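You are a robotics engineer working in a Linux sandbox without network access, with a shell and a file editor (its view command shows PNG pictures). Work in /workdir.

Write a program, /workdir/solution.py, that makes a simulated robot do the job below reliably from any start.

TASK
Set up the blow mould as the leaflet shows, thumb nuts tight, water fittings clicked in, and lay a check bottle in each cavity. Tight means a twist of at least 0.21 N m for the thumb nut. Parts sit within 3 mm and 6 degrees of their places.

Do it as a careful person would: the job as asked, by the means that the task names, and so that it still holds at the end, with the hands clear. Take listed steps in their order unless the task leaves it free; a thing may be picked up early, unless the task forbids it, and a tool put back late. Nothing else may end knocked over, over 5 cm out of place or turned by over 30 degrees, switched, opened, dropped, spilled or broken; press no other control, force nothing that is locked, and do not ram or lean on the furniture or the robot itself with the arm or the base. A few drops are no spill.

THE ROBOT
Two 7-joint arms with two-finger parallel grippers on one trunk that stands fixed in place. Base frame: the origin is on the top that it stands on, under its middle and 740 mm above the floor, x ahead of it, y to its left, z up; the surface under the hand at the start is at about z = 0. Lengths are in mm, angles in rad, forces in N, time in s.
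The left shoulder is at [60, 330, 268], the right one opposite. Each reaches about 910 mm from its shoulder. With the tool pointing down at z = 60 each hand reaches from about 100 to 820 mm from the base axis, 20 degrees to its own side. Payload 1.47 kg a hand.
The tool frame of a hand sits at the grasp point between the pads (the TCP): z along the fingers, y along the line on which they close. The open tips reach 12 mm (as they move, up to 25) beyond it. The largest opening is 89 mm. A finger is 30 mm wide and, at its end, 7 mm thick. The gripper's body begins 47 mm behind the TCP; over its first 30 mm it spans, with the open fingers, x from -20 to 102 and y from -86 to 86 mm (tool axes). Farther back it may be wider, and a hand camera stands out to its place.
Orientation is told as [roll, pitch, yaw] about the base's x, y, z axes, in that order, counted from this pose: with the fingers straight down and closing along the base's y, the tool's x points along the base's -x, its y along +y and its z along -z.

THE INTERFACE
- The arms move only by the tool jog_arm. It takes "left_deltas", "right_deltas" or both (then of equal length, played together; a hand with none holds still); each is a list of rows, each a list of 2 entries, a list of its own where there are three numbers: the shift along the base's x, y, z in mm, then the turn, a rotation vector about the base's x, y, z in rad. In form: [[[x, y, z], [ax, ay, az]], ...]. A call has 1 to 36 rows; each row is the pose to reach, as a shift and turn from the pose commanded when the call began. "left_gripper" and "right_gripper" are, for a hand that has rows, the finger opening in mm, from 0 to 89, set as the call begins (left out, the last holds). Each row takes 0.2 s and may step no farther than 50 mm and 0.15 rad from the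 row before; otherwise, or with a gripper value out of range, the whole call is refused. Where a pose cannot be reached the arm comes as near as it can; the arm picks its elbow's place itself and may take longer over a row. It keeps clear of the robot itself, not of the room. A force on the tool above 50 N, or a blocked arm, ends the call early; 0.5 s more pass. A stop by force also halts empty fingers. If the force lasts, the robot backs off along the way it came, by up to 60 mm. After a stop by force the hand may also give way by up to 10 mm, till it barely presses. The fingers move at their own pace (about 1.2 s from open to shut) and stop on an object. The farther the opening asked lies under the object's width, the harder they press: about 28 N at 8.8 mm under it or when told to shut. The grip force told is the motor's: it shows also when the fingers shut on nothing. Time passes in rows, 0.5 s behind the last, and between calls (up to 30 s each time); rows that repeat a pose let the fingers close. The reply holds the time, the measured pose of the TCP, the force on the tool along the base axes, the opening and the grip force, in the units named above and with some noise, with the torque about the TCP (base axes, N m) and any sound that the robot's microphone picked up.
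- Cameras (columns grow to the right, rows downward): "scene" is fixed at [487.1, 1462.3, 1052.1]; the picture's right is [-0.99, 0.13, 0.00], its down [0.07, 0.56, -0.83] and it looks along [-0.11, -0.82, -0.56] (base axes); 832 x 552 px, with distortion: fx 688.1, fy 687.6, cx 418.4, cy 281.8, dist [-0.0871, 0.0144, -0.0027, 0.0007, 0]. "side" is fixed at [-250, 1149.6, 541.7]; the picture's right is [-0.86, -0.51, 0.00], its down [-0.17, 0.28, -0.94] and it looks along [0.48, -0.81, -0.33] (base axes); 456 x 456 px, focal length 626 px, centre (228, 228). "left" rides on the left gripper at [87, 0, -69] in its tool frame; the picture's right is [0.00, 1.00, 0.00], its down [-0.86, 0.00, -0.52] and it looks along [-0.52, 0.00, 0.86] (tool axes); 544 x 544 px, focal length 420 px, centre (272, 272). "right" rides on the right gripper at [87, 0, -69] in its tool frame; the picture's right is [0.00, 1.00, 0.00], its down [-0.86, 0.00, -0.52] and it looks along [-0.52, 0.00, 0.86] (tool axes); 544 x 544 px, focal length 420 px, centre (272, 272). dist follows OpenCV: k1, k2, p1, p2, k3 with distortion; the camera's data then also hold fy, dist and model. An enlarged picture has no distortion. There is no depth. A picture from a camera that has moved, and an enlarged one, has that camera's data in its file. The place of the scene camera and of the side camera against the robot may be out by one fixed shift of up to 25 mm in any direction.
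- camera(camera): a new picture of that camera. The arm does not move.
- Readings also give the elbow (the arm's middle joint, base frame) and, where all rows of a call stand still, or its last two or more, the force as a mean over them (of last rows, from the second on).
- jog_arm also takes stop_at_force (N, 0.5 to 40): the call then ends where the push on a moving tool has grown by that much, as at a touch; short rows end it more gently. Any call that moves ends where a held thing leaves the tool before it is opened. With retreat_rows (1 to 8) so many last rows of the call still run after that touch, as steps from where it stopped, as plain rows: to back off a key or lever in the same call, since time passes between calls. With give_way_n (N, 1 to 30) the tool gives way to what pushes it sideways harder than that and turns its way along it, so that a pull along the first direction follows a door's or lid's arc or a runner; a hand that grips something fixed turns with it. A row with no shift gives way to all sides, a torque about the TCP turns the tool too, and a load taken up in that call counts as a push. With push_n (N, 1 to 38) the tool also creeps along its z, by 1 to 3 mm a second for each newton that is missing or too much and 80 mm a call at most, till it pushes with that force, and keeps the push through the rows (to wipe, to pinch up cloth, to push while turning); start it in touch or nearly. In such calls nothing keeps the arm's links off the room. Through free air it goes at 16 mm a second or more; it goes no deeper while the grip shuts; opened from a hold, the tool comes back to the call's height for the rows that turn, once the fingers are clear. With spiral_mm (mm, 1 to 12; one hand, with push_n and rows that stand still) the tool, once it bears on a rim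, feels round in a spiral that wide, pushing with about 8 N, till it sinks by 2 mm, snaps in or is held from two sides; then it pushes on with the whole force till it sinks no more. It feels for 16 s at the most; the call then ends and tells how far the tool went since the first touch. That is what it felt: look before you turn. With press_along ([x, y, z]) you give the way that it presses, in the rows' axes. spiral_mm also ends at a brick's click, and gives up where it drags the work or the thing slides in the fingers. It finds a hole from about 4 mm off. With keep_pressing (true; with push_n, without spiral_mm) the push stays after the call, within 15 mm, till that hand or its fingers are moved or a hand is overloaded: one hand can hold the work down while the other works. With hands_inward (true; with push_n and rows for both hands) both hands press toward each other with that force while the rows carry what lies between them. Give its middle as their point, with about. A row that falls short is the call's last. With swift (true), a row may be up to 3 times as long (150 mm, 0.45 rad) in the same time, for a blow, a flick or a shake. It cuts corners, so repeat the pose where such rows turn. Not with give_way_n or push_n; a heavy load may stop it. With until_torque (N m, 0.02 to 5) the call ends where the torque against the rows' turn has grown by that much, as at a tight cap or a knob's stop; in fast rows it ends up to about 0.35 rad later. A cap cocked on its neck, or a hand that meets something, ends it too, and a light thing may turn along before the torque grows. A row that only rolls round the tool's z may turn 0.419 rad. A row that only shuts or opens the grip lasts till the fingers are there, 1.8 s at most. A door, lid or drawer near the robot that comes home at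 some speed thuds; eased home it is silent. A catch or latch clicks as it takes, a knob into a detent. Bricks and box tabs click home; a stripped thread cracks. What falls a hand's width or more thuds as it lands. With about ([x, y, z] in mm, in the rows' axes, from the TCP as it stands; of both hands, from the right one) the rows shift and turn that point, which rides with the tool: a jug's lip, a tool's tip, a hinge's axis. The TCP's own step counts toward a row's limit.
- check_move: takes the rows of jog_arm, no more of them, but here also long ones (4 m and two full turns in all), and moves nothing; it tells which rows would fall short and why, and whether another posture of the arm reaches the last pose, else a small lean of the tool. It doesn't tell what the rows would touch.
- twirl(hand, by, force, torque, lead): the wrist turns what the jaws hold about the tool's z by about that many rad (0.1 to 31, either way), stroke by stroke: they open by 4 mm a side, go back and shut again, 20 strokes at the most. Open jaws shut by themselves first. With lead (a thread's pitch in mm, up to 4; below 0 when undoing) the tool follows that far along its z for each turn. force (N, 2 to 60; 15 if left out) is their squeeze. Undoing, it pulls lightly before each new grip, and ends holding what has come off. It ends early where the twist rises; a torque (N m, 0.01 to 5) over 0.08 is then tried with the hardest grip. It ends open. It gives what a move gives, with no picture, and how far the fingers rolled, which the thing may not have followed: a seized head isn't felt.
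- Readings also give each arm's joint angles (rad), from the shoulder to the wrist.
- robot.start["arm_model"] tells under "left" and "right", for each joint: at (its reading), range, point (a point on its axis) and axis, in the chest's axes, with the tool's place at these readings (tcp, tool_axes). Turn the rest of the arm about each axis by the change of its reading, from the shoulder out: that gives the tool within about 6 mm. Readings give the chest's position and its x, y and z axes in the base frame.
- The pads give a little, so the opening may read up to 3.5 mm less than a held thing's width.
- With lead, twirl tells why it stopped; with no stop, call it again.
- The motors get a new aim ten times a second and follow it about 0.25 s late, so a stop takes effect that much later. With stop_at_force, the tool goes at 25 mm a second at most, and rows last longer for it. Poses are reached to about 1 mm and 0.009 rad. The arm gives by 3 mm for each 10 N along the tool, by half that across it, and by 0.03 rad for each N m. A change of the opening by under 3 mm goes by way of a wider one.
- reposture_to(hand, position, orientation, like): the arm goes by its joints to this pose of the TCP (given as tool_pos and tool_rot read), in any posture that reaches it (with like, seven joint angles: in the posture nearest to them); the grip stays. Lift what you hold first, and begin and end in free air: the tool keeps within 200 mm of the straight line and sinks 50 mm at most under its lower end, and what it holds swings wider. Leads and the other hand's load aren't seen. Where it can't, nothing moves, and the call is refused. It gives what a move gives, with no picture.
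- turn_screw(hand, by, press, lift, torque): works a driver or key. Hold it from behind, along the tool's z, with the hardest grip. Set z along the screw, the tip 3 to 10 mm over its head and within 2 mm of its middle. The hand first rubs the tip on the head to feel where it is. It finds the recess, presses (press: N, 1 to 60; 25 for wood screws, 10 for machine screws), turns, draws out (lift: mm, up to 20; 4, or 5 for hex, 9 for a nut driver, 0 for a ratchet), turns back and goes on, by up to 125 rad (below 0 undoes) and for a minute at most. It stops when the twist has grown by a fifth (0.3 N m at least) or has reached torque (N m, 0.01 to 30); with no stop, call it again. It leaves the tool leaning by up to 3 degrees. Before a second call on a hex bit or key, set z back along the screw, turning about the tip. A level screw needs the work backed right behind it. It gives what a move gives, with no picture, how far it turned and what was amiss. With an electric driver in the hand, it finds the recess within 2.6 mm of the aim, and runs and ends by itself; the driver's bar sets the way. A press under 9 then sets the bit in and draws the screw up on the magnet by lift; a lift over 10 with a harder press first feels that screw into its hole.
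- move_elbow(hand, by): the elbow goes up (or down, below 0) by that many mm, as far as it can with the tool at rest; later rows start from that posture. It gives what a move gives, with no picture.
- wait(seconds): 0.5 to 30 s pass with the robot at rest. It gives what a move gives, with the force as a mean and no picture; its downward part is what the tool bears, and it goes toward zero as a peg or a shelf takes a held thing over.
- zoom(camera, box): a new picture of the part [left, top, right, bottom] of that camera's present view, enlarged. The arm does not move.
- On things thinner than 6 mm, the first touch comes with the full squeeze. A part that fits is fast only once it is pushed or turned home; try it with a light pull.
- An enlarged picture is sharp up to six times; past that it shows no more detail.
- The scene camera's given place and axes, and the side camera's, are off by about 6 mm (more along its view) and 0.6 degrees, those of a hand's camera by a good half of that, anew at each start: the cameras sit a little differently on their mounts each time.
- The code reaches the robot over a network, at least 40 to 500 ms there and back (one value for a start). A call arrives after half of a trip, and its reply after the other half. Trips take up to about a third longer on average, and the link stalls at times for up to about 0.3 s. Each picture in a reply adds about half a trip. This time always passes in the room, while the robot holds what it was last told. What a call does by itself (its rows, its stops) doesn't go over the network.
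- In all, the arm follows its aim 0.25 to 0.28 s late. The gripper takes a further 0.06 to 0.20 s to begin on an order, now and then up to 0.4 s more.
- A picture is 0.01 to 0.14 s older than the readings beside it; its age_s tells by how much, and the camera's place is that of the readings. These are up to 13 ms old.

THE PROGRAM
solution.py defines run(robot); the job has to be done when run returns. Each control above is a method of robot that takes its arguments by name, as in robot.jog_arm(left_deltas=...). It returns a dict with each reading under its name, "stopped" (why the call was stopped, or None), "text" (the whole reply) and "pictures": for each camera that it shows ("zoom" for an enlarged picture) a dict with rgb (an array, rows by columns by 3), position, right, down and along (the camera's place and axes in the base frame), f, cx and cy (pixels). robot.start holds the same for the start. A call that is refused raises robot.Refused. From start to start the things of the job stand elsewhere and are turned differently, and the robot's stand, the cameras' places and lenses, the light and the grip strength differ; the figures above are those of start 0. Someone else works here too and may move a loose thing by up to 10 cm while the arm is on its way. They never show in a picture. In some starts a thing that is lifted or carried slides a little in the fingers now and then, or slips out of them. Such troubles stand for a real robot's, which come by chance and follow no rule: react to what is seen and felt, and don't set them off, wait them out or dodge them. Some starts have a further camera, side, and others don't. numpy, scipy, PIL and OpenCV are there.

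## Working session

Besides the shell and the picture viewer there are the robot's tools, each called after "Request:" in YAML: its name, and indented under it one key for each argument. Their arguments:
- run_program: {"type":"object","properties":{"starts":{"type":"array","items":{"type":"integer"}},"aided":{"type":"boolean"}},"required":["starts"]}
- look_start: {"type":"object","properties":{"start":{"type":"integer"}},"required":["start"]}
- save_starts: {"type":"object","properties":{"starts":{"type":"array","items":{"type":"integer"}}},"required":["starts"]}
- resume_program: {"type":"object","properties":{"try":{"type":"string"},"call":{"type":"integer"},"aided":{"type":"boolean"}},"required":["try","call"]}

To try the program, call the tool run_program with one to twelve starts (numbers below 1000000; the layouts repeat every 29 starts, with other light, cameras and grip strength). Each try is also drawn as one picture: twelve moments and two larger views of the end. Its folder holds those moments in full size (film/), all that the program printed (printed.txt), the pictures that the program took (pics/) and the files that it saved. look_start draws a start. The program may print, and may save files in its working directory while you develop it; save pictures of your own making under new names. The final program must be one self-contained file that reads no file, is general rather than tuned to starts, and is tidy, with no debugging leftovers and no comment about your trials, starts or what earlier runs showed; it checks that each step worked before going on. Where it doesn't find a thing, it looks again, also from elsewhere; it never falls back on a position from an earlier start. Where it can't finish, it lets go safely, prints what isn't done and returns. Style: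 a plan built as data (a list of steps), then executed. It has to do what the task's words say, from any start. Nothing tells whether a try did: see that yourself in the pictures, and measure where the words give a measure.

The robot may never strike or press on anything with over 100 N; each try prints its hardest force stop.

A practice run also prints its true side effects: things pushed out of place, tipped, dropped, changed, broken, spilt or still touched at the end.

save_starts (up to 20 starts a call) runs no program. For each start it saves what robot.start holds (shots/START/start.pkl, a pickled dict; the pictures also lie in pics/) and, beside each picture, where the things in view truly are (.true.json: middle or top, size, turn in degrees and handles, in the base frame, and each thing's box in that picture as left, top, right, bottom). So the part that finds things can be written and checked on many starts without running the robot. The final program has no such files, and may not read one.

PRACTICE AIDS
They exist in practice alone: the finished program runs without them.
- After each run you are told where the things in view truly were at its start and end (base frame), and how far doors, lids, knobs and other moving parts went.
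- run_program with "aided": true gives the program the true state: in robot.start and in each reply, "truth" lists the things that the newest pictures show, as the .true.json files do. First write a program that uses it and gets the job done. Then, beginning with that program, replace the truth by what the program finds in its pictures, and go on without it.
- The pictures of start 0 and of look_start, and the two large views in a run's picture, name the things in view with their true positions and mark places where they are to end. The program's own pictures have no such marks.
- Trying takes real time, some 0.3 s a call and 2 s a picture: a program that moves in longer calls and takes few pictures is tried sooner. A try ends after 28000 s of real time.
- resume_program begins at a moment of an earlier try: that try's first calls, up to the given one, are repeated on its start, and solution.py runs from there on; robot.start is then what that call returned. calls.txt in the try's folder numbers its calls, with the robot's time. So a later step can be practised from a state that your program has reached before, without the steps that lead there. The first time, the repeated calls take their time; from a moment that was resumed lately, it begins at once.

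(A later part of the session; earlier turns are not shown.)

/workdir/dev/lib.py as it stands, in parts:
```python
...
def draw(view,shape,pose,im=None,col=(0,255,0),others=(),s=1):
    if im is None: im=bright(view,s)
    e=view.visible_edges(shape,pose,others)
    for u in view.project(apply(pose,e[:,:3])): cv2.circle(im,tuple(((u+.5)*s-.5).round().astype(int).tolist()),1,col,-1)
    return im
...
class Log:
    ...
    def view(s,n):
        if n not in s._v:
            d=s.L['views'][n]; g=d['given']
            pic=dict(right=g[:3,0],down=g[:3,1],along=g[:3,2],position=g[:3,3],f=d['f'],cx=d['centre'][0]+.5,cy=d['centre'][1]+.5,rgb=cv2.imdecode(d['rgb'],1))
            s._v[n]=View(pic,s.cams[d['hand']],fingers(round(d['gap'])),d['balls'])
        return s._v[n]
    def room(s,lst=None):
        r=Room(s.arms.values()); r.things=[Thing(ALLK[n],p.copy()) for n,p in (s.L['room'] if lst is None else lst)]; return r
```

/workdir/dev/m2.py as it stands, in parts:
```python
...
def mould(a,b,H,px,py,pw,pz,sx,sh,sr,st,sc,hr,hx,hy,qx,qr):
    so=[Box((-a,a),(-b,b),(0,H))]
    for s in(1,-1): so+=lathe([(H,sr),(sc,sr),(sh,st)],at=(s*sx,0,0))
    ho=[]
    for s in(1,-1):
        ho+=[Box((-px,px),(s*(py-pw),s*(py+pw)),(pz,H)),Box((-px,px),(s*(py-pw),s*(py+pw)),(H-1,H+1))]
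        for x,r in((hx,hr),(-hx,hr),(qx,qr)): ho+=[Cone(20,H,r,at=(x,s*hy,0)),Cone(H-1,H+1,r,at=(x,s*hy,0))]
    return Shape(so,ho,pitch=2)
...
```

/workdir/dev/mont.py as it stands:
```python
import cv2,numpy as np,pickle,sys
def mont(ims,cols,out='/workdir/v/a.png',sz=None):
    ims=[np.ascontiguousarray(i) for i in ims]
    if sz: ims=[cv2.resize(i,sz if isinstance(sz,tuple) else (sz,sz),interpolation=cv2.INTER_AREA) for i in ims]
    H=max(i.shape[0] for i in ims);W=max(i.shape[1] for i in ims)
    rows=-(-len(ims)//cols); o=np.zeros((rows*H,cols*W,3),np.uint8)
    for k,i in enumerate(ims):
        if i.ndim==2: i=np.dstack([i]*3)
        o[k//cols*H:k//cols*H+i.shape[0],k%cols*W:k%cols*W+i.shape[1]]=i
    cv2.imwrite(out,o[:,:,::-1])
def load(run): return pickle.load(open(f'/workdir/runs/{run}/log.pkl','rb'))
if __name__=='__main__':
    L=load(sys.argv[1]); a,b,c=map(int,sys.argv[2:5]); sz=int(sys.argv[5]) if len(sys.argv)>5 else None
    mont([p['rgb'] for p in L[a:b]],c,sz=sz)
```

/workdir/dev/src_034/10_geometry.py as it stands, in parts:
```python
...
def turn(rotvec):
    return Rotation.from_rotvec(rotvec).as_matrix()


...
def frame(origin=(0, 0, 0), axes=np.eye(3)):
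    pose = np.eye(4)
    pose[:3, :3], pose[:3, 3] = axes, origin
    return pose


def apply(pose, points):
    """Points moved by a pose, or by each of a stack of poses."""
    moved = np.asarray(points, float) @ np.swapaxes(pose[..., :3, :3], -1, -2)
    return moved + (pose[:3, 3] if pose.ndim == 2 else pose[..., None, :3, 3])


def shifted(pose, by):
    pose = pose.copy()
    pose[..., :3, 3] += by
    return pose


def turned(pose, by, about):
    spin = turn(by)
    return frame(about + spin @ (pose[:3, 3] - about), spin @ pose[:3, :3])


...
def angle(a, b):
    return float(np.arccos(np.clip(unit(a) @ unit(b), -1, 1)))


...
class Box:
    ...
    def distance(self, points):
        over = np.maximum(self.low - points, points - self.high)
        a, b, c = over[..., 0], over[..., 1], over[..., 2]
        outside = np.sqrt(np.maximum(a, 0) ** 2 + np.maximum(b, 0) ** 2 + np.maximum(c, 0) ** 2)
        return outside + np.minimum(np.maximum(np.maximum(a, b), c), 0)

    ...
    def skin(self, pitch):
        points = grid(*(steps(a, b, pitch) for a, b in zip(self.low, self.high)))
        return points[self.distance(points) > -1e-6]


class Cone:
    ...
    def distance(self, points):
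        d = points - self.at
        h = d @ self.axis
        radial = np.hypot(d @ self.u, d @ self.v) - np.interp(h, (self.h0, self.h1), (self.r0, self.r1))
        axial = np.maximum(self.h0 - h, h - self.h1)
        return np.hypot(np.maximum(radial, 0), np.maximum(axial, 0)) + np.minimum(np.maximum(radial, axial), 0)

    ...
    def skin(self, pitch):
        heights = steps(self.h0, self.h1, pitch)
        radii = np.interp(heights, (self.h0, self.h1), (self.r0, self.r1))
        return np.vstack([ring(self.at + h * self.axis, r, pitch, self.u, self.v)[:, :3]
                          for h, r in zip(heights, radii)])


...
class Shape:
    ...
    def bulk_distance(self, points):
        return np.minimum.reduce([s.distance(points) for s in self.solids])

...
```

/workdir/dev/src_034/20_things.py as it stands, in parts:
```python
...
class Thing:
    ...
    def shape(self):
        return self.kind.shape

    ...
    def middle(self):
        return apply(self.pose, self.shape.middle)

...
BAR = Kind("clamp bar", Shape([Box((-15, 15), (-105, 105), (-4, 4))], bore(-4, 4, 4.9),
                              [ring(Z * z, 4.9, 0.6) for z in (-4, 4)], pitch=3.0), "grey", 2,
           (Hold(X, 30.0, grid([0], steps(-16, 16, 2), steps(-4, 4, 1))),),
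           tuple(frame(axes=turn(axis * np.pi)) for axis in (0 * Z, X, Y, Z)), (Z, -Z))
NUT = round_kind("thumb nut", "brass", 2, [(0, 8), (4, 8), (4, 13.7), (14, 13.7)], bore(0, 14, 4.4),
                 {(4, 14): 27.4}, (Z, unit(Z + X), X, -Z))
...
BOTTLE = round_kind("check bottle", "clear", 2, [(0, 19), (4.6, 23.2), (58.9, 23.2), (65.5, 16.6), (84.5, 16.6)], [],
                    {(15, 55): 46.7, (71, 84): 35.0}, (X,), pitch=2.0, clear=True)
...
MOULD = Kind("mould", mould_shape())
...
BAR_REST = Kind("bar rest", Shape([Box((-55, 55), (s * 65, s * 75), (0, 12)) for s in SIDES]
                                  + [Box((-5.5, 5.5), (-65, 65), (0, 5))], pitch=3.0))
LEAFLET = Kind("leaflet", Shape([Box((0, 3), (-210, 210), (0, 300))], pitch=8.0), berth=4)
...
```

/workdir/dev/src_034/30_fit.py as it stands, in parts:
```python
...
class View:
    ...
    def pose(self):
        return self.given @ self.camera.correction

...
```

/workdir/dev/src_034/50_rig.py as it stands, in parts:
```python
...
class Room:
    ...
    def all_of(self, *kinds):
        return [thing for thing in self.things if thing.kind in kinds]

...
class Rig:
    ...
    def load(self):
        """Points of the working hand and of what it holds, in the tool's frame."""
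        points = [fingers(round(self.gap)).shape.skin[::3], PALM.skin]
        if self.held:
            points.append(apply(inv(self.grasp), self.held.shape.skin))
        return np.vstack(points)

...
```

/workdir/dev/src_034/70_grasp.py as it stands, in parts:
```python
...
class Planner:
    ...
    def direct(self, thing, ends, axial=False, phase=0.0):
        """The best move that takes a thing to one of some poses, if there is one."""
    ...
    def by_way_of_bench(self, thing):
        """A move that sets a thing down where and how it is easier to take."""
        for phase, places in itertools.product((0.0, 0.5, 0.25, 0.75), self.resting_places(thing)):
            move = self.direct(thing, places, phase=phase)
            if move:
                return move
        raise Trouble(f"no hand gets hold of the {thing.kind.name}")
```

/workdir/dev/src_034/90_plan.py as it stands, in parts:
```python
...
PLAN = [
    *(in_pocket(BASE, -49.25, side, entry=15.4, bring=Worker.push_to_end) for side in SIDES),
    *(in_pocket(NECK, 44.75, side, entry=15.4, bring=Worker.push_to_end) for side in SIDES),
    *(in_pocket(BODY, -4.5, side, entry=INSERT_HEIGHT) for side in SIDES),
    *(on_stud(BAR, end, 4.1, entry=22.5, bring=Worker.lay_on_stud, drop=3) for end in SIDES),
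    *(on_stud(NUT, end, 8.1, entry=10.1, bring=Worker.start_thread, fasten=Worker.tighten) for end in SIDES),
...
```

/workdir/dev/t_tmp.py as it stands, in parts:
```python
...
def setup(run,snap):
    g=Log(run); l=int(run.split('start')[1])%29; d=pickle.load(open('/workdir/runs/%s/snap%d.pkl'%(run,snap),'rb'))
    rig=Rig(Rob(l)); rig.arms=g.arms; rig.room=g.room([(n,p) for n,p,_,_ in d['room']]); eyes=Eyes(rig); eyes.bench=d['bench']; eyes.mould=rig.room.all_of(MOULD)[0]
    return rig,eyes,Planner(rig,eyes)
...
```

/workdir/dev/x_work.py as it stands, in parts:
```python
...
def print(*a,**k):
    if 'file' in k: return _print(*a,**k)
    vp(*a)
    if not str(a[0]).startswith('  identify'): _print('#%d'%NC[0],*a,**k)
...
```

View /workdir/v/b.png

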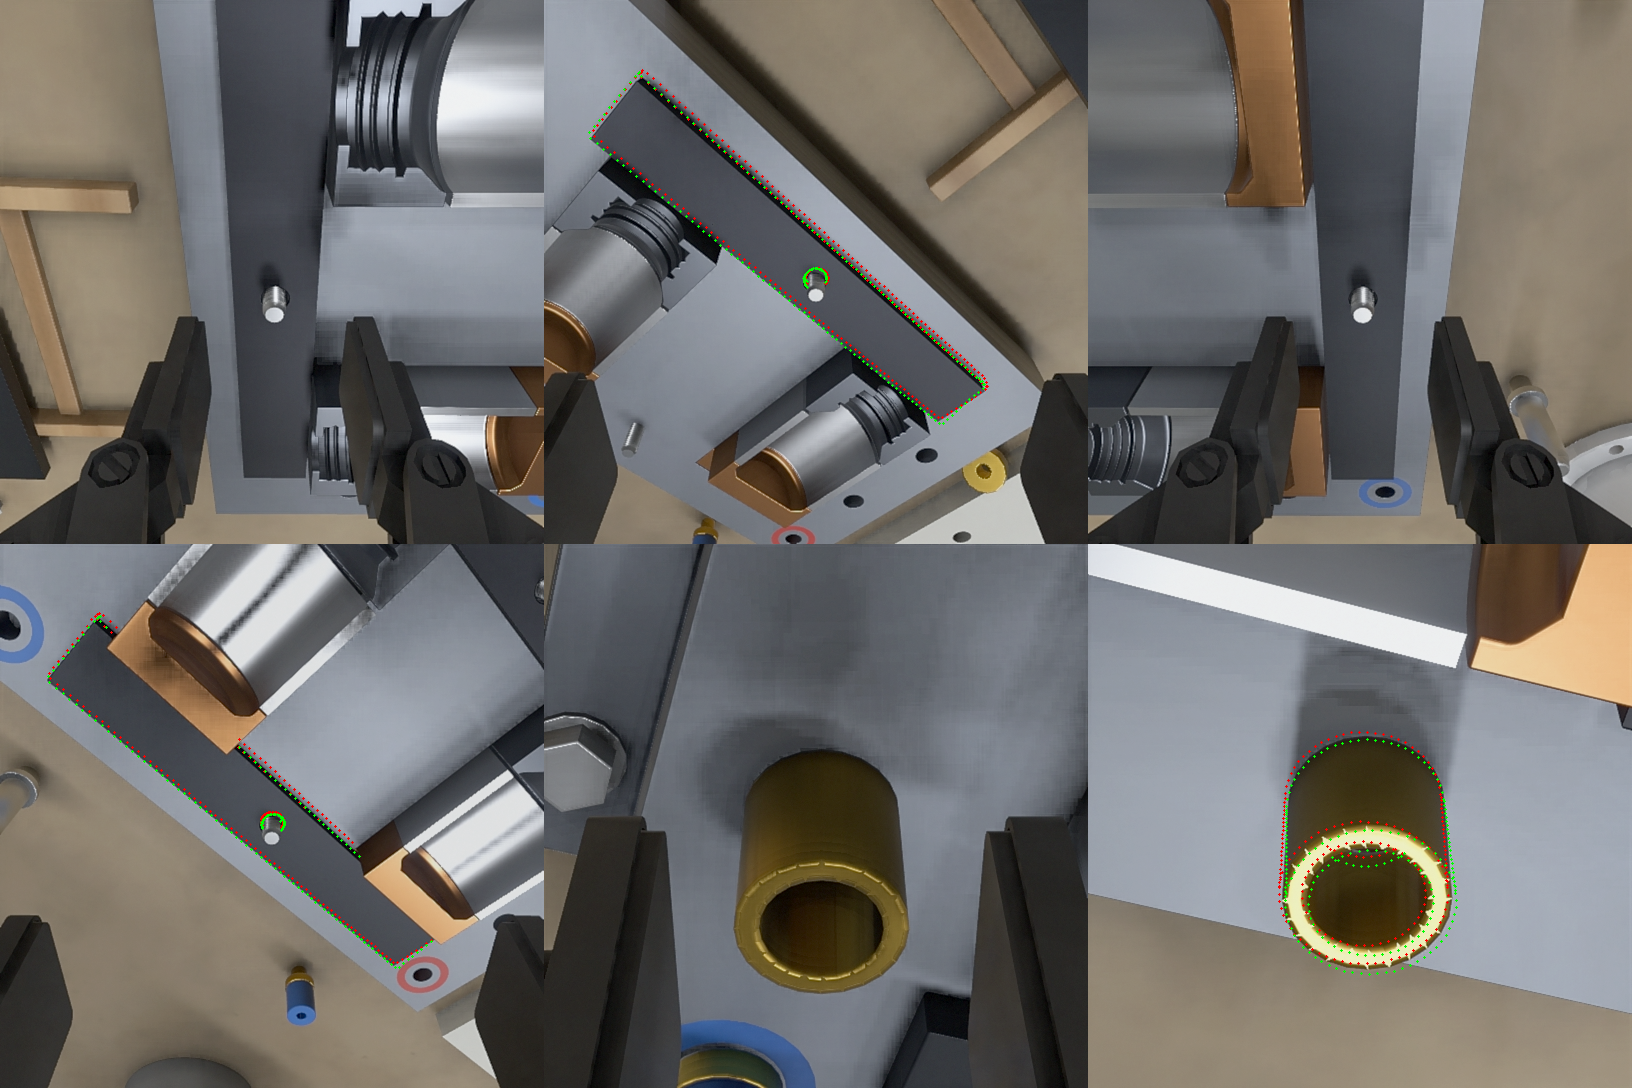

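View /workdir/v/a.png

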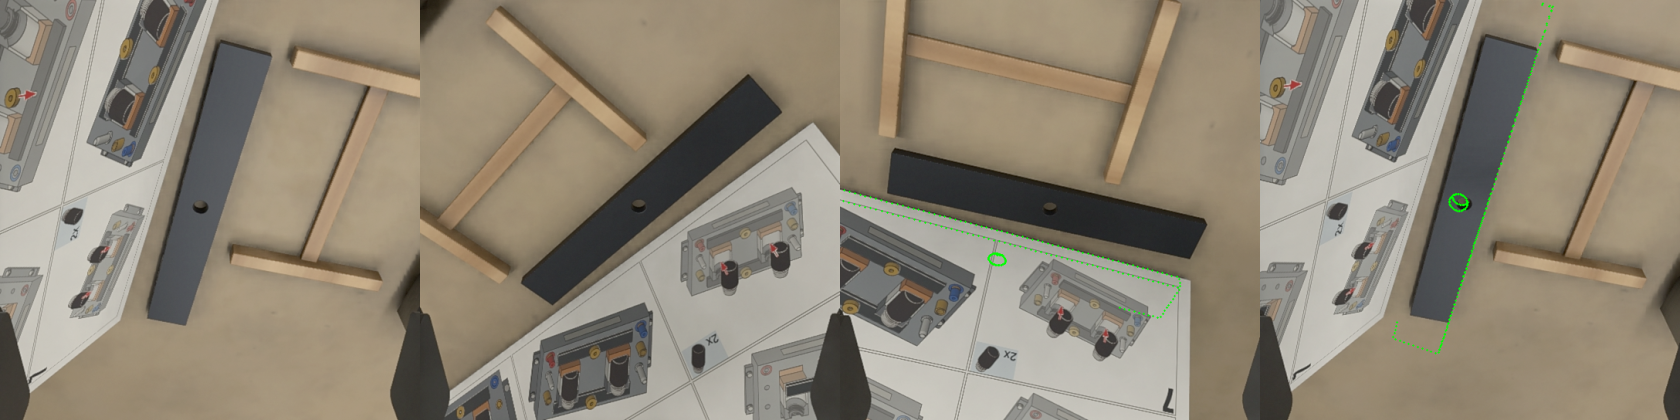

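```bash
cd /workdir; cat > dev/t_leaf.py <<'E'
exec(open('/workdir/dev/lib.py').read())
g=Log('034_start15'); room=g.room(); L=room.all_of(LEAFLET)[0]; print(L.pose, room.all_of(MOULD)[0].pose[:3,3])
ims=[]
for n in g.L['ident'][23]['views']+g.L['ident'][25]['views']+[0,1,3,4]:
    v=g.view(n); im=draw(v,L.shape,L.pose); 
    im=draw(v,BAR.shape,frame((574,94,4)),im,col=(255,0,0))
    for t in room.all_of(BAR_REST): im=draw(v,t.shape,t.pose,im,col=(0,0,255))
    ims.append(im)
mont(ims,4,sz=480)
E
python3 dev/t_leaf.py; python3 - <<'E'
import json,glob
for s in (15,0,3):
    for f in sorted(glob.glob(f'/workdir/shots/{s}/**/*scene*.true.json',recursive=True))[:1]:
        d=json.load(open(f)); 
        for t in (d if isinstance(d,list) else d.get('things',d)):
            if 'leaf' in str(t.get('name')) or 'rest' in str(t.get('name')) or 'mould' in str(t.get('name')): print(s,t)
E
```

```text
[[  0.87  -0.     0.5  565.86]
 [  0.     1.     0.     0.27]
 [ -0.5    0.     0.87   0.  ]
 [  0.     0.     0.     1.  ]] [305.11  -0.25   0.  ]
```

View /workdir/v/a.png

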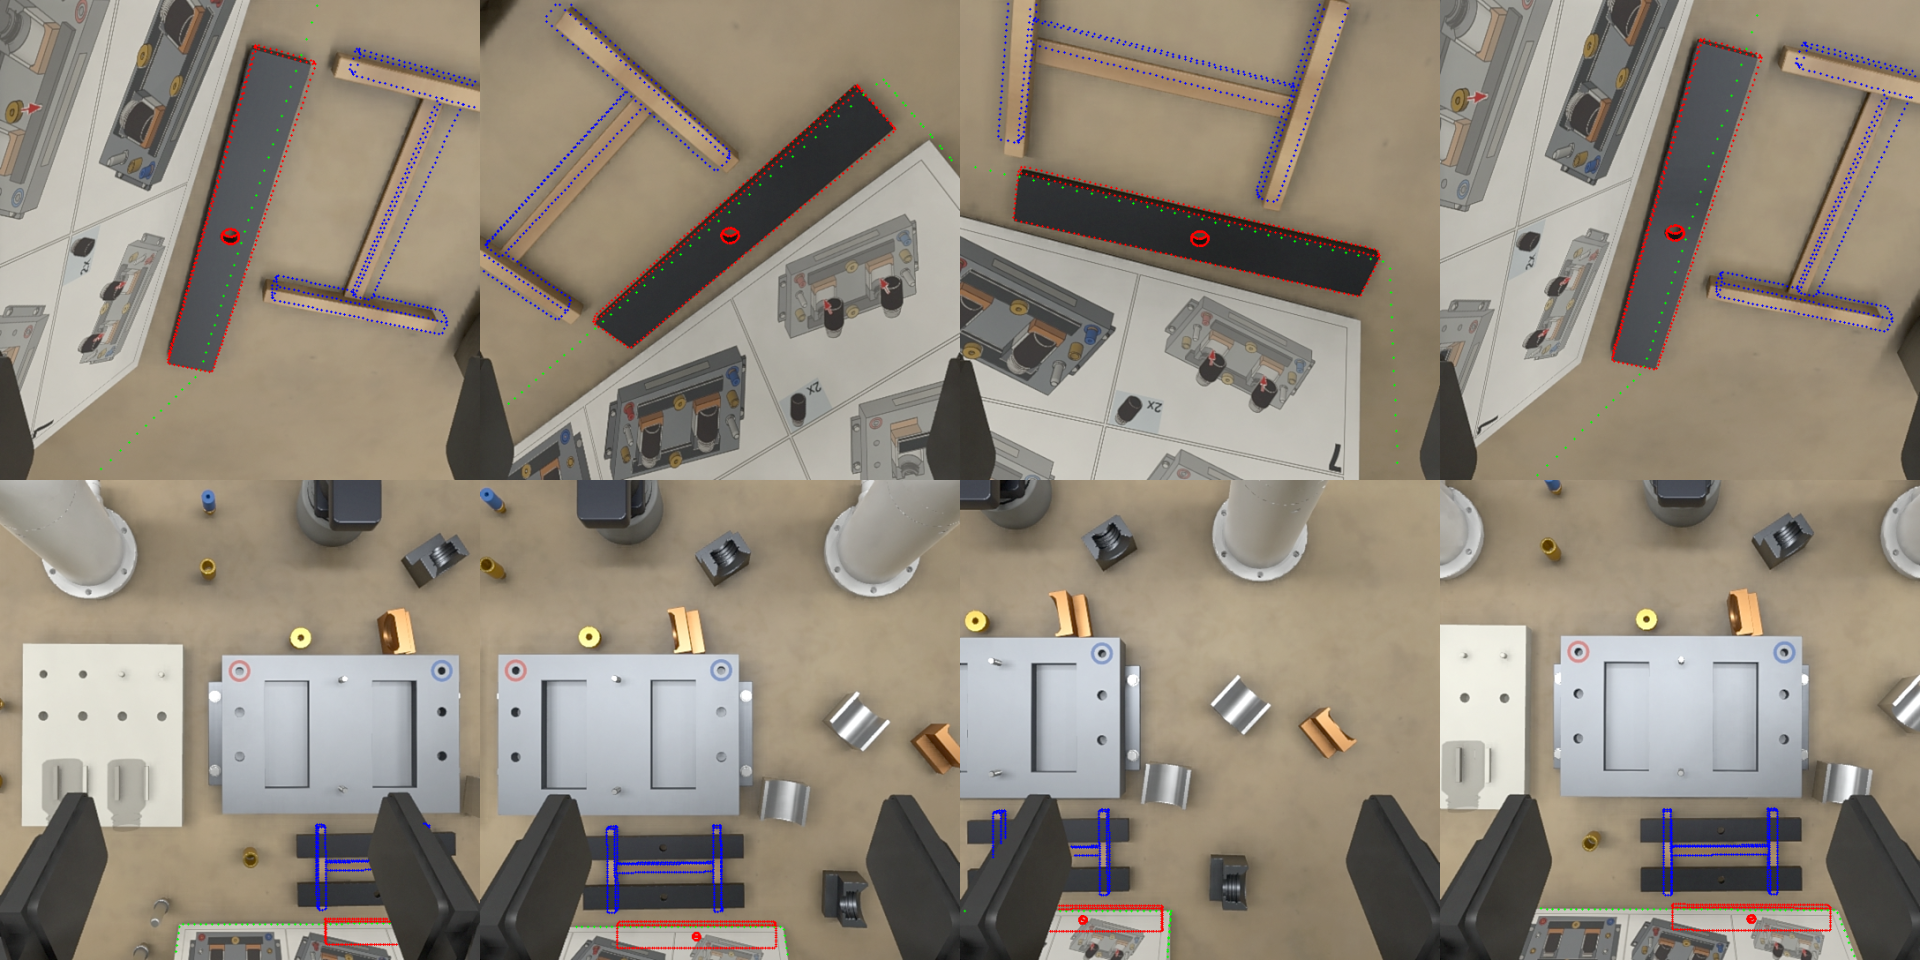

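```bash
cd /workdir; for f in runs/02[3-9]_*/verbose.txt runs/03*/verbose.txt; do if grep -q "slipped out\|not where it was" $f; then echo "=== $f"; grep -n -B4 -A14 "slipped out\|not where it was" $f | grep -v "#[0-9]* repos.*gap 88" | cut -c1-190 | grep "slipped\|not where\|identify\|left the tool\|move \|STEP\|stop_at_force': 15" ; fi; done | head -120
```

```text
=== runs/025_start0/verbose.txt
91-   #119 jog_a l [-0.   0.  75.1] 16 {'stop_at_force': 15} -> [375.8 312.8  79.4] F [-0.2 -0.3  0.6] gap 0.0 stopped in row 10 (left hand): the held thing left the tool; the commanded pose
92:base insert on the blue side: the base insert slipped out of the fingers.
93-   #120 jog_a l [-0.  -0.  19.9] 4 {'stop_at_force': 15} -> [375.7 312.7  99.4] F [0.1 0.  0.3] gap 0.0 
97-  identify#17 ['base'] [376. 321.  15.] -> base insert [376.  314.4  19. ] tilt 0 merit 0.80 0.4s
98- move base insert [376. 314.  19.] left c1.3(1.0 0.2 0.1) tilt 0->0 open 14 tip [ 8.  0. 21.] end [255. 119.  25.] 1s
105-   #133 jog_a l [-0.  -0.  75.1] 16 {'stop_at_force': 15} -> [377.2 306.2 117.7] F [ 0.5  0.6 -4. ] gap 55.9 
208-   #236 jog_a l [-0.   0.  75.1] 16 {'stop_at_force': 15} -> [122.   66.1 103.5] F [-0.2  0.1  0.1] gap 0.0 stopped in row 15 (left hand): the held thing left the tool; the commanded pos
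209:body insert on the blue side: the body insert slipped out of the fingers.
213-  identify#18 ['body'] [122.  66.  16.] -> body insert [112.   64.7  19. ] tilt 0 merit 0.86 0.5s
214- move body insert [126. 201.  19.] right c1.9(0.9 0.5 0.2) tilt 0->0 open 14 tip [ 0.  0. 21.] end [300. 119.  25.] 2s
221-  identify#19 ['body'] [126. 201.  19.] -> body insert [125.9 199.6  19. ] tilt 0 merit 0.83 0.4s
222- move body insert [126. 200.  19.] right c1.8(0.9 0.7 0.2) tilt 0->0 open 14 tip [ 0.  0. 21.] end [300. 119.  25.] 2s
402-   #424 jog_a l [ 0. -0. 75.] 16 {'stop_at_force': 15} -> [455.7 309.6 105. ] F [-0.2  0.7  0.1] gap 26.6 
403-   #425 repos l    -> [455.  299.4 104.7] F [-0.2 -2.3 -0.4] gap 0.0 stopped (left hand): the held thing left the tool; the commanded pose is now the measured one
404:thumb nut on the far stud: the thumb nut slipped out of the fingers.
408-  identify#30 ['nut'] [455. 299.  16.] -> thumb nut [456.5 311.5   7. ] tilt 0 merit 0.75 0.2s
409- move thumb nut [457. 311.   7.] left c2.1(1.8 0.1 0.1) tilt 0->0 open 14 tip [0. 0. 5.] end [373.  51.  48.] 0s
417-   #439 jog_a l [-0. -0. 75.] 16 {'stop_at_force': 15} -> [456.4 312.1 104.3] F [ 0.4  0.3 -1. ] gap 27.9 
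580-   #601 jog_a r [ 0. -0. 75.] 16 {'stop_at_force': 15} -> [ 465.9 -364.1   84.5] F [ 0.   0.4 -0.2] gap 0.0 stopped in row 11 (right hand): the held thing left the tool; the commanded po
581:guide bush on the red side: the guide bush slipped out of the fingers.
582-   #602 jog_a r [ 0.  -0.  14.8] 3 {'stop_at_force': 15} -> [ 465.8 -364.2   98.8] F [-0.2  0.8 -0.4] gap 0.0 
586-  identify#32 ['bush'] [ 466. -364.   16.] -> None 1.1s
588-  identify#33 ['bush'] [ 466. -364.   16.] -> None 1.7s
595-  identify#34 ['bush'] [ 460. -400.   15.] -> guide bush [ 459.8 -397.9   10.2] tilt 90 merit 0.82 1.0s
=== runs/025_start2/verbose.txt
116:base insert on the red side: the base insert is not where it was.
120-  identify#17 ['base'] [323. 278.  19.] -> None 2.8s
122-  identify#18 ['base'] [323. 278.  19.] -> None 3.2s
127-  identify#19 ['base'] [402. 217.  15.] -> base insert [401.8 218.   19. ] tilt 0 merit 0.78 0.4s
128- move base insert [402. 218.  19.] left c1.3(1.0 0.1 0.2) tilt 0->0 open 14 tip [ 8.  0. 21.] end [ 256. -219.   25.] 1s
=== runs/025_start5/verbose.txt
258-   #287 jog_a l [  0.   0. -20.] 14 {'stop_at_force': 4.0} -> [372.6 -49.3  93.6] F [ 0.5 -0.3  0. ] gap 0.0 stopped in row 1 (left hand): the held thing left the tool; the commanded pos
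259:clamp bar on the far stud: the clamp bar slipped out of the fingers.
260-   #288 jog_a l [0.  0.  5.7] 2 {'stop_at_force': 15} -> [372.5 -49.6 100.1] F [ 0.1 -0.3  0.2] gap 0.0 
264-  identify#21 ['bar'] [372. -50.  67.] -> clamp bar [371.4 -49.5  44.4] tilt 0 merit 0.88 1.1s
265-== STEP clamp bar on the near stud call 293 real 594
266- move clamp bar [516.  10.  16.] left c1.6(1.3 0.1 0.2) tilt 0->0 open 14 tip [ 0.  0. -2.] end [236. -50.  47.] 1s
=== runs/028_start14/verbose.txt
112-   #141 jog_a r [ 22.9 -12.2  75.1] 16 {'stop_at_force': 15} -> [222.5 298.  118.2] F [ 0.2  0.3 -0.4] gap 49.5 
113:base insert on the blue side: the base insert slipped out of the fingers.
114-   #142 repos r    -> [223.6 298.6 120. ] F [1.4 0.6 0.9] gap 0.0 stopped (right hand): the held thing left the tool; the commanded pose is now the measured one
118-  identify#19 ['base'] [221. 298.  16.] -> base insert [224.1 286.9  19. ] tilt 0 merit 0.84 0.3s
119- move base insert [224. 287.  19.] right c1.4(1.0 0.3 0.2) tilt 0->0 open 14 tip [ 8.  0. 21.] end [257.  18.  25.] 1s
335-   #367 jog_a r [ 0.  0. 63.] 13 {'stop_at_force': 15} -> [517.5   9.9 102.8] F [-1.3 -0.1 -4.4] gap 29.9 
336-   #368 repos r    -> [252. -41. 107.] F [ 0.3 -0.6  0. ] gap 0.1 stopped (right hand): the held thing left the tool; the commanded pose is now the measured one
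337:clamp bar on the near stud: the clamp bar slipped out of the fingers.
341-  identify#23 ['bar'] [252. -41.  57.] -> clamp bar [282.8 -25.7  66.5] tilt 179 merit 0.85 3.1s
343-  identify#24 ['bar'] [252. -41.  57.] -> clamp bar [282.7 -25.7  66.6] tilt 0 merit 0.83 0.7s
344- move clamp bar [283. -26.  67.] right c1.8(1.5 0.2 0.1) tilt 0->0 open 14 tip [ 0. -5.  2.] end [238. -50.  47.] 1s
351-   #383 jog_a r [-0.   0.  12.9] 3 {'stop_at_force': 15} -> [282.9 -32.  101.8] F [-0.4  0.5 -3.8] gap 30.0 
423-   #455 jog_a l [54.5 14.5 74.9] 19 {'stop_at_force': 15} -> [ 219.3 -282.5  102.3] F [ 0.5 -0.8 -0.7] gap 26.1 
427:thumb nut on the far stud: the thumb nut slipped out of the fingers.
428-   #459 repos l    -> [439.9 205.7 101.4] F [ 0.  -0.3  0.6] gap 0.0 stopped (left hand): the held thing left the tool; the commanded pose is now the measured one
432-  identify#37 ['nut'] [439. 219.  16.] -> None 0.8s
434-  identify#38 ['nut'] [439. 219.  16.] -> None 1.1s
440-  identify#39 ['nut'] [448. 192.  15.] -> thumb nut [447.8 191.2   7. ] tilt 0 merit 0.83 0.2s
441- move thumb nut [448. 191.   7.] left c2.1(1.8 0.1 0.2) tilt 0->0 open 14 tip [0. 0. 5.] end [374. -50.  48.] 0s
=== runs/028_start3/verbose.txt
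731-   #762 jog_a r [ 0.   0.  75.1] 16 {'stop_at_force': 15} -> [ 369.2 -441.4   72.9] F [ 0.8 -1.1  0.6] gap 0.0 stopped in row 11 (right hand): the held thing left the tool; the commanded
732:guide bush on the blue side: the guide bush slipped out of the fingers.
733-   #763 jog_a r [-0.1  0.  26.4] 6 {'stop_at_force': 15} -> [ 367.8 -441.3   98.4] F [-0.1  0.   0.5] gap 0.0 
737-  identify#25 ['bush'] [ 369. -440.   16.] -> guide bush [ 356.9 -440.4   10. ] tilt 90 merit 0.84 1.7s
739-  identify#26 ['bush'] [ 369. -440.   16.] -> guide bush [ 356.8 -440.4   10. ] tilt 90 merit 0.83 2.7s
740- move guide bush [ 357. -440.   10.] right c2.7(1.4 1.1 0.3) tilt 0->0 open 14 tip [-5.  0. 19.] end [305.  48.  10.] 2s
=== runs/028_start4/verbose.txt
214-   #244 jog_a r [ 0. -0. 75.] 15 {'stop_at_force': 15} -> [247.9 244.7 117. ] F [ 0.  -0.3 -1.7] gap 56.2 
215-   #245 repos r    -> [301.8  66.8 117.4] F [-0.9 -0.2 -1.4] gap 0.0 stopped (right hand): the held thing left the tool; the commanded pose is now the measured one
216:body insert on the blue side: the body insert slipped out of the fingers.
220-  identify#23 ['body'] [302.  66.  55.] -> None 2.6s
222-  identify#24 ['body'] [302.  66.  55.] -> None 3.4s
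228-  identify#25 ['body'] [254. 211.  15.] -> body insert [256.8 202.1  28.6] tilt 90 merit 0.80 1.8s
230-  identify#26 ['body'] [254. 211.  15.] -> body insert [256.3 202.   28.6] tilt 90 merit 0.76 2.7s
=== runs/029_start0/verbose.txt
143-   #170 jog_a r [-0.   0.  75.1] 16 {'stop_at_force': 15} -> [241.9 294.  117.8] F [-0.6 -0.6 -1.1] gap 0.2 stopped in row 16 (right hand): the held thing left the tool; the commanded po
144:neck insert on the blue side: the neck insert slipped out of the fingers.
148-  identify#17 ['neck'] [234. 290.  16.] -> neck insert [241.4 280.   19. ] tilt 0 merit 0.73 0.5s
149- move neck insert [241. 280.  19.] right c1.3(0.9 0.3 0.1) tilt 0->0 open 14 tip [-8.  0. 21.] end [349. 118.  25.] 1s
156-   #183 jog_a r [ 0.   0.  75.1] 16 {'stop_at_force': 15} -> [247.8 277.5 117.9] F [-0.9 -0.3 -4.8] gap 56.0 
312-   #334 jog_a r [ 0.   0.  63.3] 13 {'stop_at_force': 15} -> [448.1 100.4  72.4] F [-0.4 -0.2 -0.5] gap 0.0 stopped in row 9 (right hand): the held thing left the tool; the commanded pos
313:clamp bar on the far stud: the clamp bar slipped out of the fingers.
314-   #335 jog_a r [-0.1 -0.  26.9] 6 {'stop_at_force': 15} -> [447.9 100.1  99.3] F [-1.   0.1  0.1] gap 0.0 
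318-  identify#25 ['bar'] [448. 100.  15.] -> clamp bar [447.2 100.1  16. ] tilt 0 merit 0.84 0.5s
319- move clamp bar [447. 100.  16.] right c1.6(1.3 0.1 0.2) tilt 0->0 open 14 tip [ 0.  0. -2.] end [373.  50.  47.] 1s
327-   #349 jog_a r [ 0.  0. 63.] 13 {'stop_at_force': 15} -> [446.8 100.9 102.3] F [ 0.2 -0.3 -3.7] gap 29.8 
419-   #443 jog_a l [ 0.  0. 75.] 16 {'stop_at_force': 15} -> [460.1 301.2  75.1] F [ 0.4 -0.7 -0.8] gap 0.0 stopped in row 11 (left hand): the held thing left the tool; the commanded pose i
420:thumb nut on the far stud: the thumb nut slipped out of the fingers.
421-   #444 jog_a l [ 0.   0.  24.2] 5 {'stop_at_force': 15} -> [460.  301.1  99.7] F [-0.3 -0.3  0. ] gap 0.0 
425-  identify#29 ['nut'] [460. 301.  17.] -> thumb nut [459.6 303.1   7. ] tilt 0 merit 0.80 0.2s
426- move thumb nut [460. 303.   7.] left c2.0(1.8 0.1 0.1) tilt 0->0 open 14 tip [0. 0. 5.] end [373.  50.  48.] 0s
433-   #457 jog_a l [ 0.  0. 75.] 15 {'stop_at_force': 15} -> [458.8 302.8 104.5] F [ 0.6 -0.2  0.2] gap 27.7 
=== runs/029_start12/verbose.txt
165- move neck insert [457. 278.  19.] left c1.2(0.9 0.1 0.2) tilt 0->0 open 14 tip [-8.  0. 21.] end [ 349. -219.   25.] 1s
169:neck insert on the red side: the neck insert is not where it was.
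173-  identify#18 ['neck'] [457. 278.  19.] -> None 3.6s
175-  identify#19 ['neck'] [457. 278.  19.] -> None 3.6s
181-  identify#20 ['neck'] [527. 283.  15.] -> neck insert [524.4 284.3  19. ] tilt 0 merit 0.83 0.5s
182- move neck insert [524. 284.  19.] left c1.2(0.9 0.1 0.2) tilt 0->0 open 14 tip [-8.  0. 21.] end [ 349. -219.   25.] 1s
=== runs/029_start13/verbose.txt
356-   #385 jog_a r [ 0.   0.  75.1] 16 {'stop_at_force': 15} -> [168.5 148.4  63.6] F [0.2 0.  0.6] gap 0.0 stopped in row 9 (right hand): the held thing left the tool; the commanded pose i
357:thumb nut on the near stud: the thumb nut slipped out of the fingers.
358-   #386 jog_a r [-0.  -0.1 35.7] 8 {'stop_at_force': 15} -> [168.7 148.9  99.5] F [-0.2 -1.3 -0.5] gap 0.0 
363-  identify#19 ['nut'] [168. 147.  15.] -> thumb nut [167.9 149.2   7. ] tilt 0 merit 0.83 0.3s
364- move thumb nut [168. 149.   7.] right c2.3(1.8 0.1 0.4) tilt 0->0 open 14 tip [0. 0. 5.] end [236. 149.  48.] 0s
371-   #400 jog_a r [ 0. -0. 75.] 15 {'stop_at_force': 15} -> [167.7 147.7 105.5] F [-0.1  0.1 -0.9] gap 27.2 
622-   #651 jog_a l [ 0.   0.  57.1] 12 {'stop_at_force': 15} -> [ 381.  -126.2  116.2] F [-0.9  0.4 -0.9] gap 0.2 stopped in row 12 (left hand): the held thing left the tool; the commanded 
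623:check bottle on the blue side: the check bottle slipped out of the fingers.
633-  identify#24 ['bottle'] [ 388. -127.   34.] -> None 1.9s
635-  identify#25 ['bottle'] [ 388. -127.   34.] -> None 3.8s
=== runs/034_start1/verbose.txt
160-   #190 jog_a r [ 0.1 -0.1 75.1] 16 {'stop_at_force': 15} -> [228.4 304.2  81.4] E [  0.5   0.4 -36.3] F [ 1.3 -0.5  0.4] gap 0.0 stopped in row 10 (right hand): the held thing left the 
161:neck insert on the blue side: the neck insert slipped out of the fingers.
162-   #191 jog_a r [-0.  -0.  17.9] 4 {'stop_at_force': 15} -> [228.1 303.6  99.3] E [-0.3 -0.6 -0. ] F [ 0.2 -0.8 -0.5] gap 0.0 
166-  identify#20 ['neck'] [236. 300.  16.] -> neck insert [233.5 303.2  19. ] tilt 0 merit 0.81 0.5s
167- move neck insert [233. 303.  19.] right c1.4(0.9 0.2 0.2) tilt 0->0 open 14 tip [-8.  0. 21.] end [350. 118.  25.] 1s
175-   #205 jog_a r [ 1.7 -1.  75. ] 16 {'stop_at_force': 15} -> [227.6 306.1 117.6] E [-0.3 -0.3 -0.4] F [-0.1 -0.8 -5.2] gap 56.0 
396-   #426 jog_a r [-0. -0. 75.] 15 {'stop_at_force': 15} -> [ 468.6 -332.7  117.9] E [-0.  -0.5 -0.2] F [ 0.2 -0.8  0.1] gap 0.0 stopped in row 15 (right hand): the held thing left the too
397:blue water fitting on the blue side: the blue water fitting slipped out of the fingers.
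401-  identify#21 ['blue'] [ 468. -332.   17.] -> blue water fitting [ 493.8 -355.5   10.9] tilt 71 merit 0.56 2.8s
403-  identify#22 ['blue'] [ 468. -332.   17.] -> blue water fitting [ 491.4 -354.1    9.3] tilt 88 merit 0.46 3.5s
```

```bash
cd /workdir; sed -n 330,346p runs/034_start15/calls.txt | cut -c1-300; ls runs/034_start15/film; cat runs/034_start15/printed.txt | head -20; grep -l "slipped" runs/034*/printed.txt; python3 - <<'E'
import json
for f in ('336_zoom','345_zoom','347_zoom'):
    try: print(f,{k:v for k,v in json.load(open(f'/workdir/runs/034_start15/pics/{f}.json')).items() if k in('position','right','down','along')})
    except Exception as e: print(e)
E
ls runs/034_start15/pics | grep "^3[34]"
```

```text
330 672.8 s zoom
331 675.8 s reposture_to
332 677.5 s jog_arm
333 677.6 s zoom
334 681.3 s jog_arm
335 684.1 s reposture_to
336 684.2 s zoom
337 684.6 s check_move
338 687.3 s jog_arm
339 689.3 s jog_arm
340 690.8 s jog_arm
341 694.1 s jog_arm
342 696.4 s reposture_to
343 698.0 s reposture_to
344 700.1 s jog_arm
345 700.2 s zoom
346 703.2 s reposture_to
00_0s.png
01_39s.png
02_81s.png
03_143s.png
04_206s.png
05_295s.png
06_424s.png
07_588s.png
08_774s.png
09_966s.png
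10_1138s.png
11_1285s.png
#342 clamp bar on the near stud: the clamp bar slipped out of the fingers.
#370 clamp bar on the near stud: no hand gets hold of the clamp bar.
#384 clamp bar on the near stud: no hand gets hold of the clamp bar.
#394 clamp bar on the near stud: no hand gets hold of the clamp bar.
#404 clamp bar on the near stud: no hand gets hold of the clamp bar.
#414 clamp bar on the near stud: no hand gets hold of the clamp bar.
#424 clamp bar on the near stud: no hand gets hold of the clamp bar.
#434 clamp bar on the near stud: no hand gets hold of the clamp bar.
#444 clamp bar on the near stud: no hand gets hold of the clamp bar.
#454 clamp bar on the near stud: no hand gets hold of the clamp bar.
#464 clamp bar on the near stud: no hand gets hold of the clamp bar.
#474 clamp bar on the near stud: no hand gets hold of the clamp bar.
#484 clamp bar on the near stud: no hand gets hold of the clamp bar.
#494 clamp bar on the near stud: no hand gets hold of the clamp bar.
#504 clamp bar on the near stud: no hand gets hold of the clamp bar.
#514 Stopped: gave up on the clamp bar on the near stud.
#514 Not done: clamp bar on the near stud.
#514 Not done: thumb nut on the far stud.
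#514 Not done: thumb nut on the near stud.
#514 Not done: blue water fitting on the blue side.
runs/034_start1/printed.txt
runs/034_start15/printed.txt
336_zoom {'position': [213.5, -66.6, 188.2], 'right': [0.001, 1.0, -0.0001], 'down': [0.8577, -0.0008, 0.5142], 'along': [0.5142, -0.0006, -0.8577]}
[Errno 2] No such file or directory: '/workdir/runs/034_start15/pics/345_zoom.json'
[Errno 2] No such file or directory: '/workdir/runs/034_start15/pics/347_zoom.json'
335_zoom.json
335_zoom.png
336_zoom.json
336_zoom.png
348_zoom.json
348_zoom.png
349_zoom.json
349_zoom.png
```

```bash
cd /workdir; python3 -c "import mujoco" 2>&1; cat > dev/t_drop.py <<'E'
# drop parts at random, settle them quasi-statically, and see whether the planner can take them
__name__='x'; exec(open('/workdir/dev/t_tmp.py').read())
from scipy.optimize import minimize
import re,os
def settle_pose(kind,pose,room,rng):
    sh=kind.shape; skin=sh.skin[::max(1,len(sh.skin)//260)]; skin=np.vstack([skin,sh.corners[::max(1,len(sh.corners)//120)]]); skin=skin[sh.distance(skin)<.1]
    def parts(p):
        m=apply(p,sh.middle); return [(inv(t.pose),t.shape) for t in room.things if t.shape.bulk_distance(apply(inv(t.pose),m))<sh.radius+25]
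    def pen(p,near):
        s=apply(p,skin); d=s[:,2]
        for b,h in near: d=np.minimum(d,h.distance(apply(b,s)))
        return d
    near=parts(pose)
    for _ in range(200):
        d=pen(pose,near).min()
        if d<.2: break
        pose=shifted(pose,-Z*max(d*.9,.3)); near=parts(pose)
    for k in (1,1,5,5,20):
        near=parts(pose); m=apply(pose,sh.middle)
        P=lambda x: shifted(turned(pose,x[3:]/sh.radius,m),x[:3])
        f=lambda x: x[2]+k*np.sum(np.minimum(pen(P(x),near),0)**2)/3+.004*x@x
        pose=P(minimize(f,np.zeros(6),method='L-BFGS-B',options=dict(maxiter=60,eps=1e-3)).x)
    return shifted(pose,Z*max(0,-pen(pose,parts(pose)).min()))
def case(seed):
    rng=np.random.default_rng(seed)
    runs=[r for r in sorted(glob.glob('/workdir/runs/034_*')+glob.glob('/workdir/runs/029_*'))]
    r=runs[rng.integers(len(runs))]; st=re.findall(r'== STEP (.*) call (\d+)',open(r+'/verbose.txt').read())
    name,call=st[rng.integers(len(st))]; step=[s for s in PLAN if s.name==name][0]
    run=os.path.basename(r); rig,eyes,P=setup(run,int(call)); d=pickle.load(open('%s/snap%s.pkl'%(r,call),'rb'))
    for t,x in zip(rig.room.things,d['room']): t.placed=x[2]
    goal=eyes.mould.pose@step.place; loose=[t for t in rig.room.all_of(step.kind) if not t.placed]
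    if not loose: return None
    th=min(loose,key=lambda t:norm((t.pose-goal)[:3,3])); rig.room.things.remove(th)
    u=rng.random(); share=0 if u<.55 else 1 if u>.85 else rng.random()
    xy=th.middle*(1-share)+apply(goal,th.shape.middle)*share+rng.normal(size=3)*(18 if not th.kind.is_round else 30)
    spin=turn(rng.normal(size=3)*(.35 if not th.kind.is_round or th.kind is BOTTLE else .9))@th.pose[:3,:3]
    pose=frame(np.array([*xy[:2],150])-spin@th.shape.middle,spin)
    th.pose=settle_pose(th.kind,pose,rig.room,rng); 
    if th.middle[2]>90: return None
    rig.room.things.append(th)
    return run,call,rig,eyes,P,th,step,goal,share
def attempt(P,th,step,goal):
    ends=shifted(goal,Z*step.drop)@np.array(step.kind.likes)
    if P.direct(th,ends,axial=step.kind is NUT): return 'direct'
    try: m=P.by_way_of_bench(th)
    except Trouble: m=None
    return 'bench' if m else 'NONE'
if sys.argv[0].endswith('t_drop.py'):
  for seed in range(int(sys.argv[1]),int(sys.argv[2])):
    t=time.time(); c=case(seed)
    if c is None: continue
    run,call,rig,eyes,P,th,step,goal,share=c; t1=time.time()
    print(seed,run,call,th.kind.name,'share %.1f'%share,th.middle.round(0),'in mould',apply(inv(eyes.mould.pose),th.middle).round(0),'tilt %.0f'%np.degrees(angle(th.pose[:3,:3]@th.kind.rests[0],Z)),attempt(P,th,step,goal),'%.0f+%.0fs'%(t1-t,time.time()-t1),flush=True)
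E
(OMP_NUM_THREADS=1 timeout 560 python3 dev/t_drop.py 0 150 > v/drop1.txt 2>&1 &) ; OMP_NUM_THREADS=1 timeout 560 python3 dev/t_drop.py 150 300 > v/drop2.txt 2>&1; cat v/drop[12].txt | wc -l; grep -c direct v/drop[12].txt; grep -c bench v/drop[12].txt; grep -h "NONE\|Error" v/drop[12].txt
```

```text
90
v/drop1.txt:38
v/drop2.txt:33
v/drop1.txt:4
v/drop2.txt:5
1 029_start9 358 thumb nut share 1.0 [266. -77.  47.] in mould [-38. -28.  47.] tilt 0 NONE 2+59s
5 034_start16 577 guide pin share 0.5 [264. 310.  19.] in mould [-41. 159.  19.] tilt 86 NONE 2+82s
7 034_start27 448 red water fitting share 1.0 [208. -11.   9.] in mould [ -97. -161.    9.] tilt 91 NONE 1+60s
21 029_start25 548 guide pin share 0.7 [427.  17.   9.] in mould [123.  67.   9.] tilt 95 NONE 2+62s
27 029_start0 589 guide bush share 0.0 [ 424. -144.   10.] in mould [ 119. -195.   10.] tilt 90 NONE 1+54s
40 034_start1 535 guide bush share 0.9 [ 347. -131.   10.] in mould [  42. -181.   10.] tilt 90 NONE 1+65s
154 029_start25 399 blue water fitting share 0.2 [ 128. -261.    9.] in mould [-176. -211.    9.] tilt 91 NONE 0+38s
158 029_start7 806 check bottle share 0.6 [ 315. -333.   26.] in mould [   8. -183.   26.] tilt 62 NONE 4+110s
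169 034_start22 314 thumb nut share 0.5 [414. -47.  14.] in mould [109. -97.  14.] tilt 90 NONE 1+108s
181 034_start18 543 guide pin share 0.4 [299. 182.  48.] in mould [ -7. -68.  48.] tilt 95 NONE 4+93s
```

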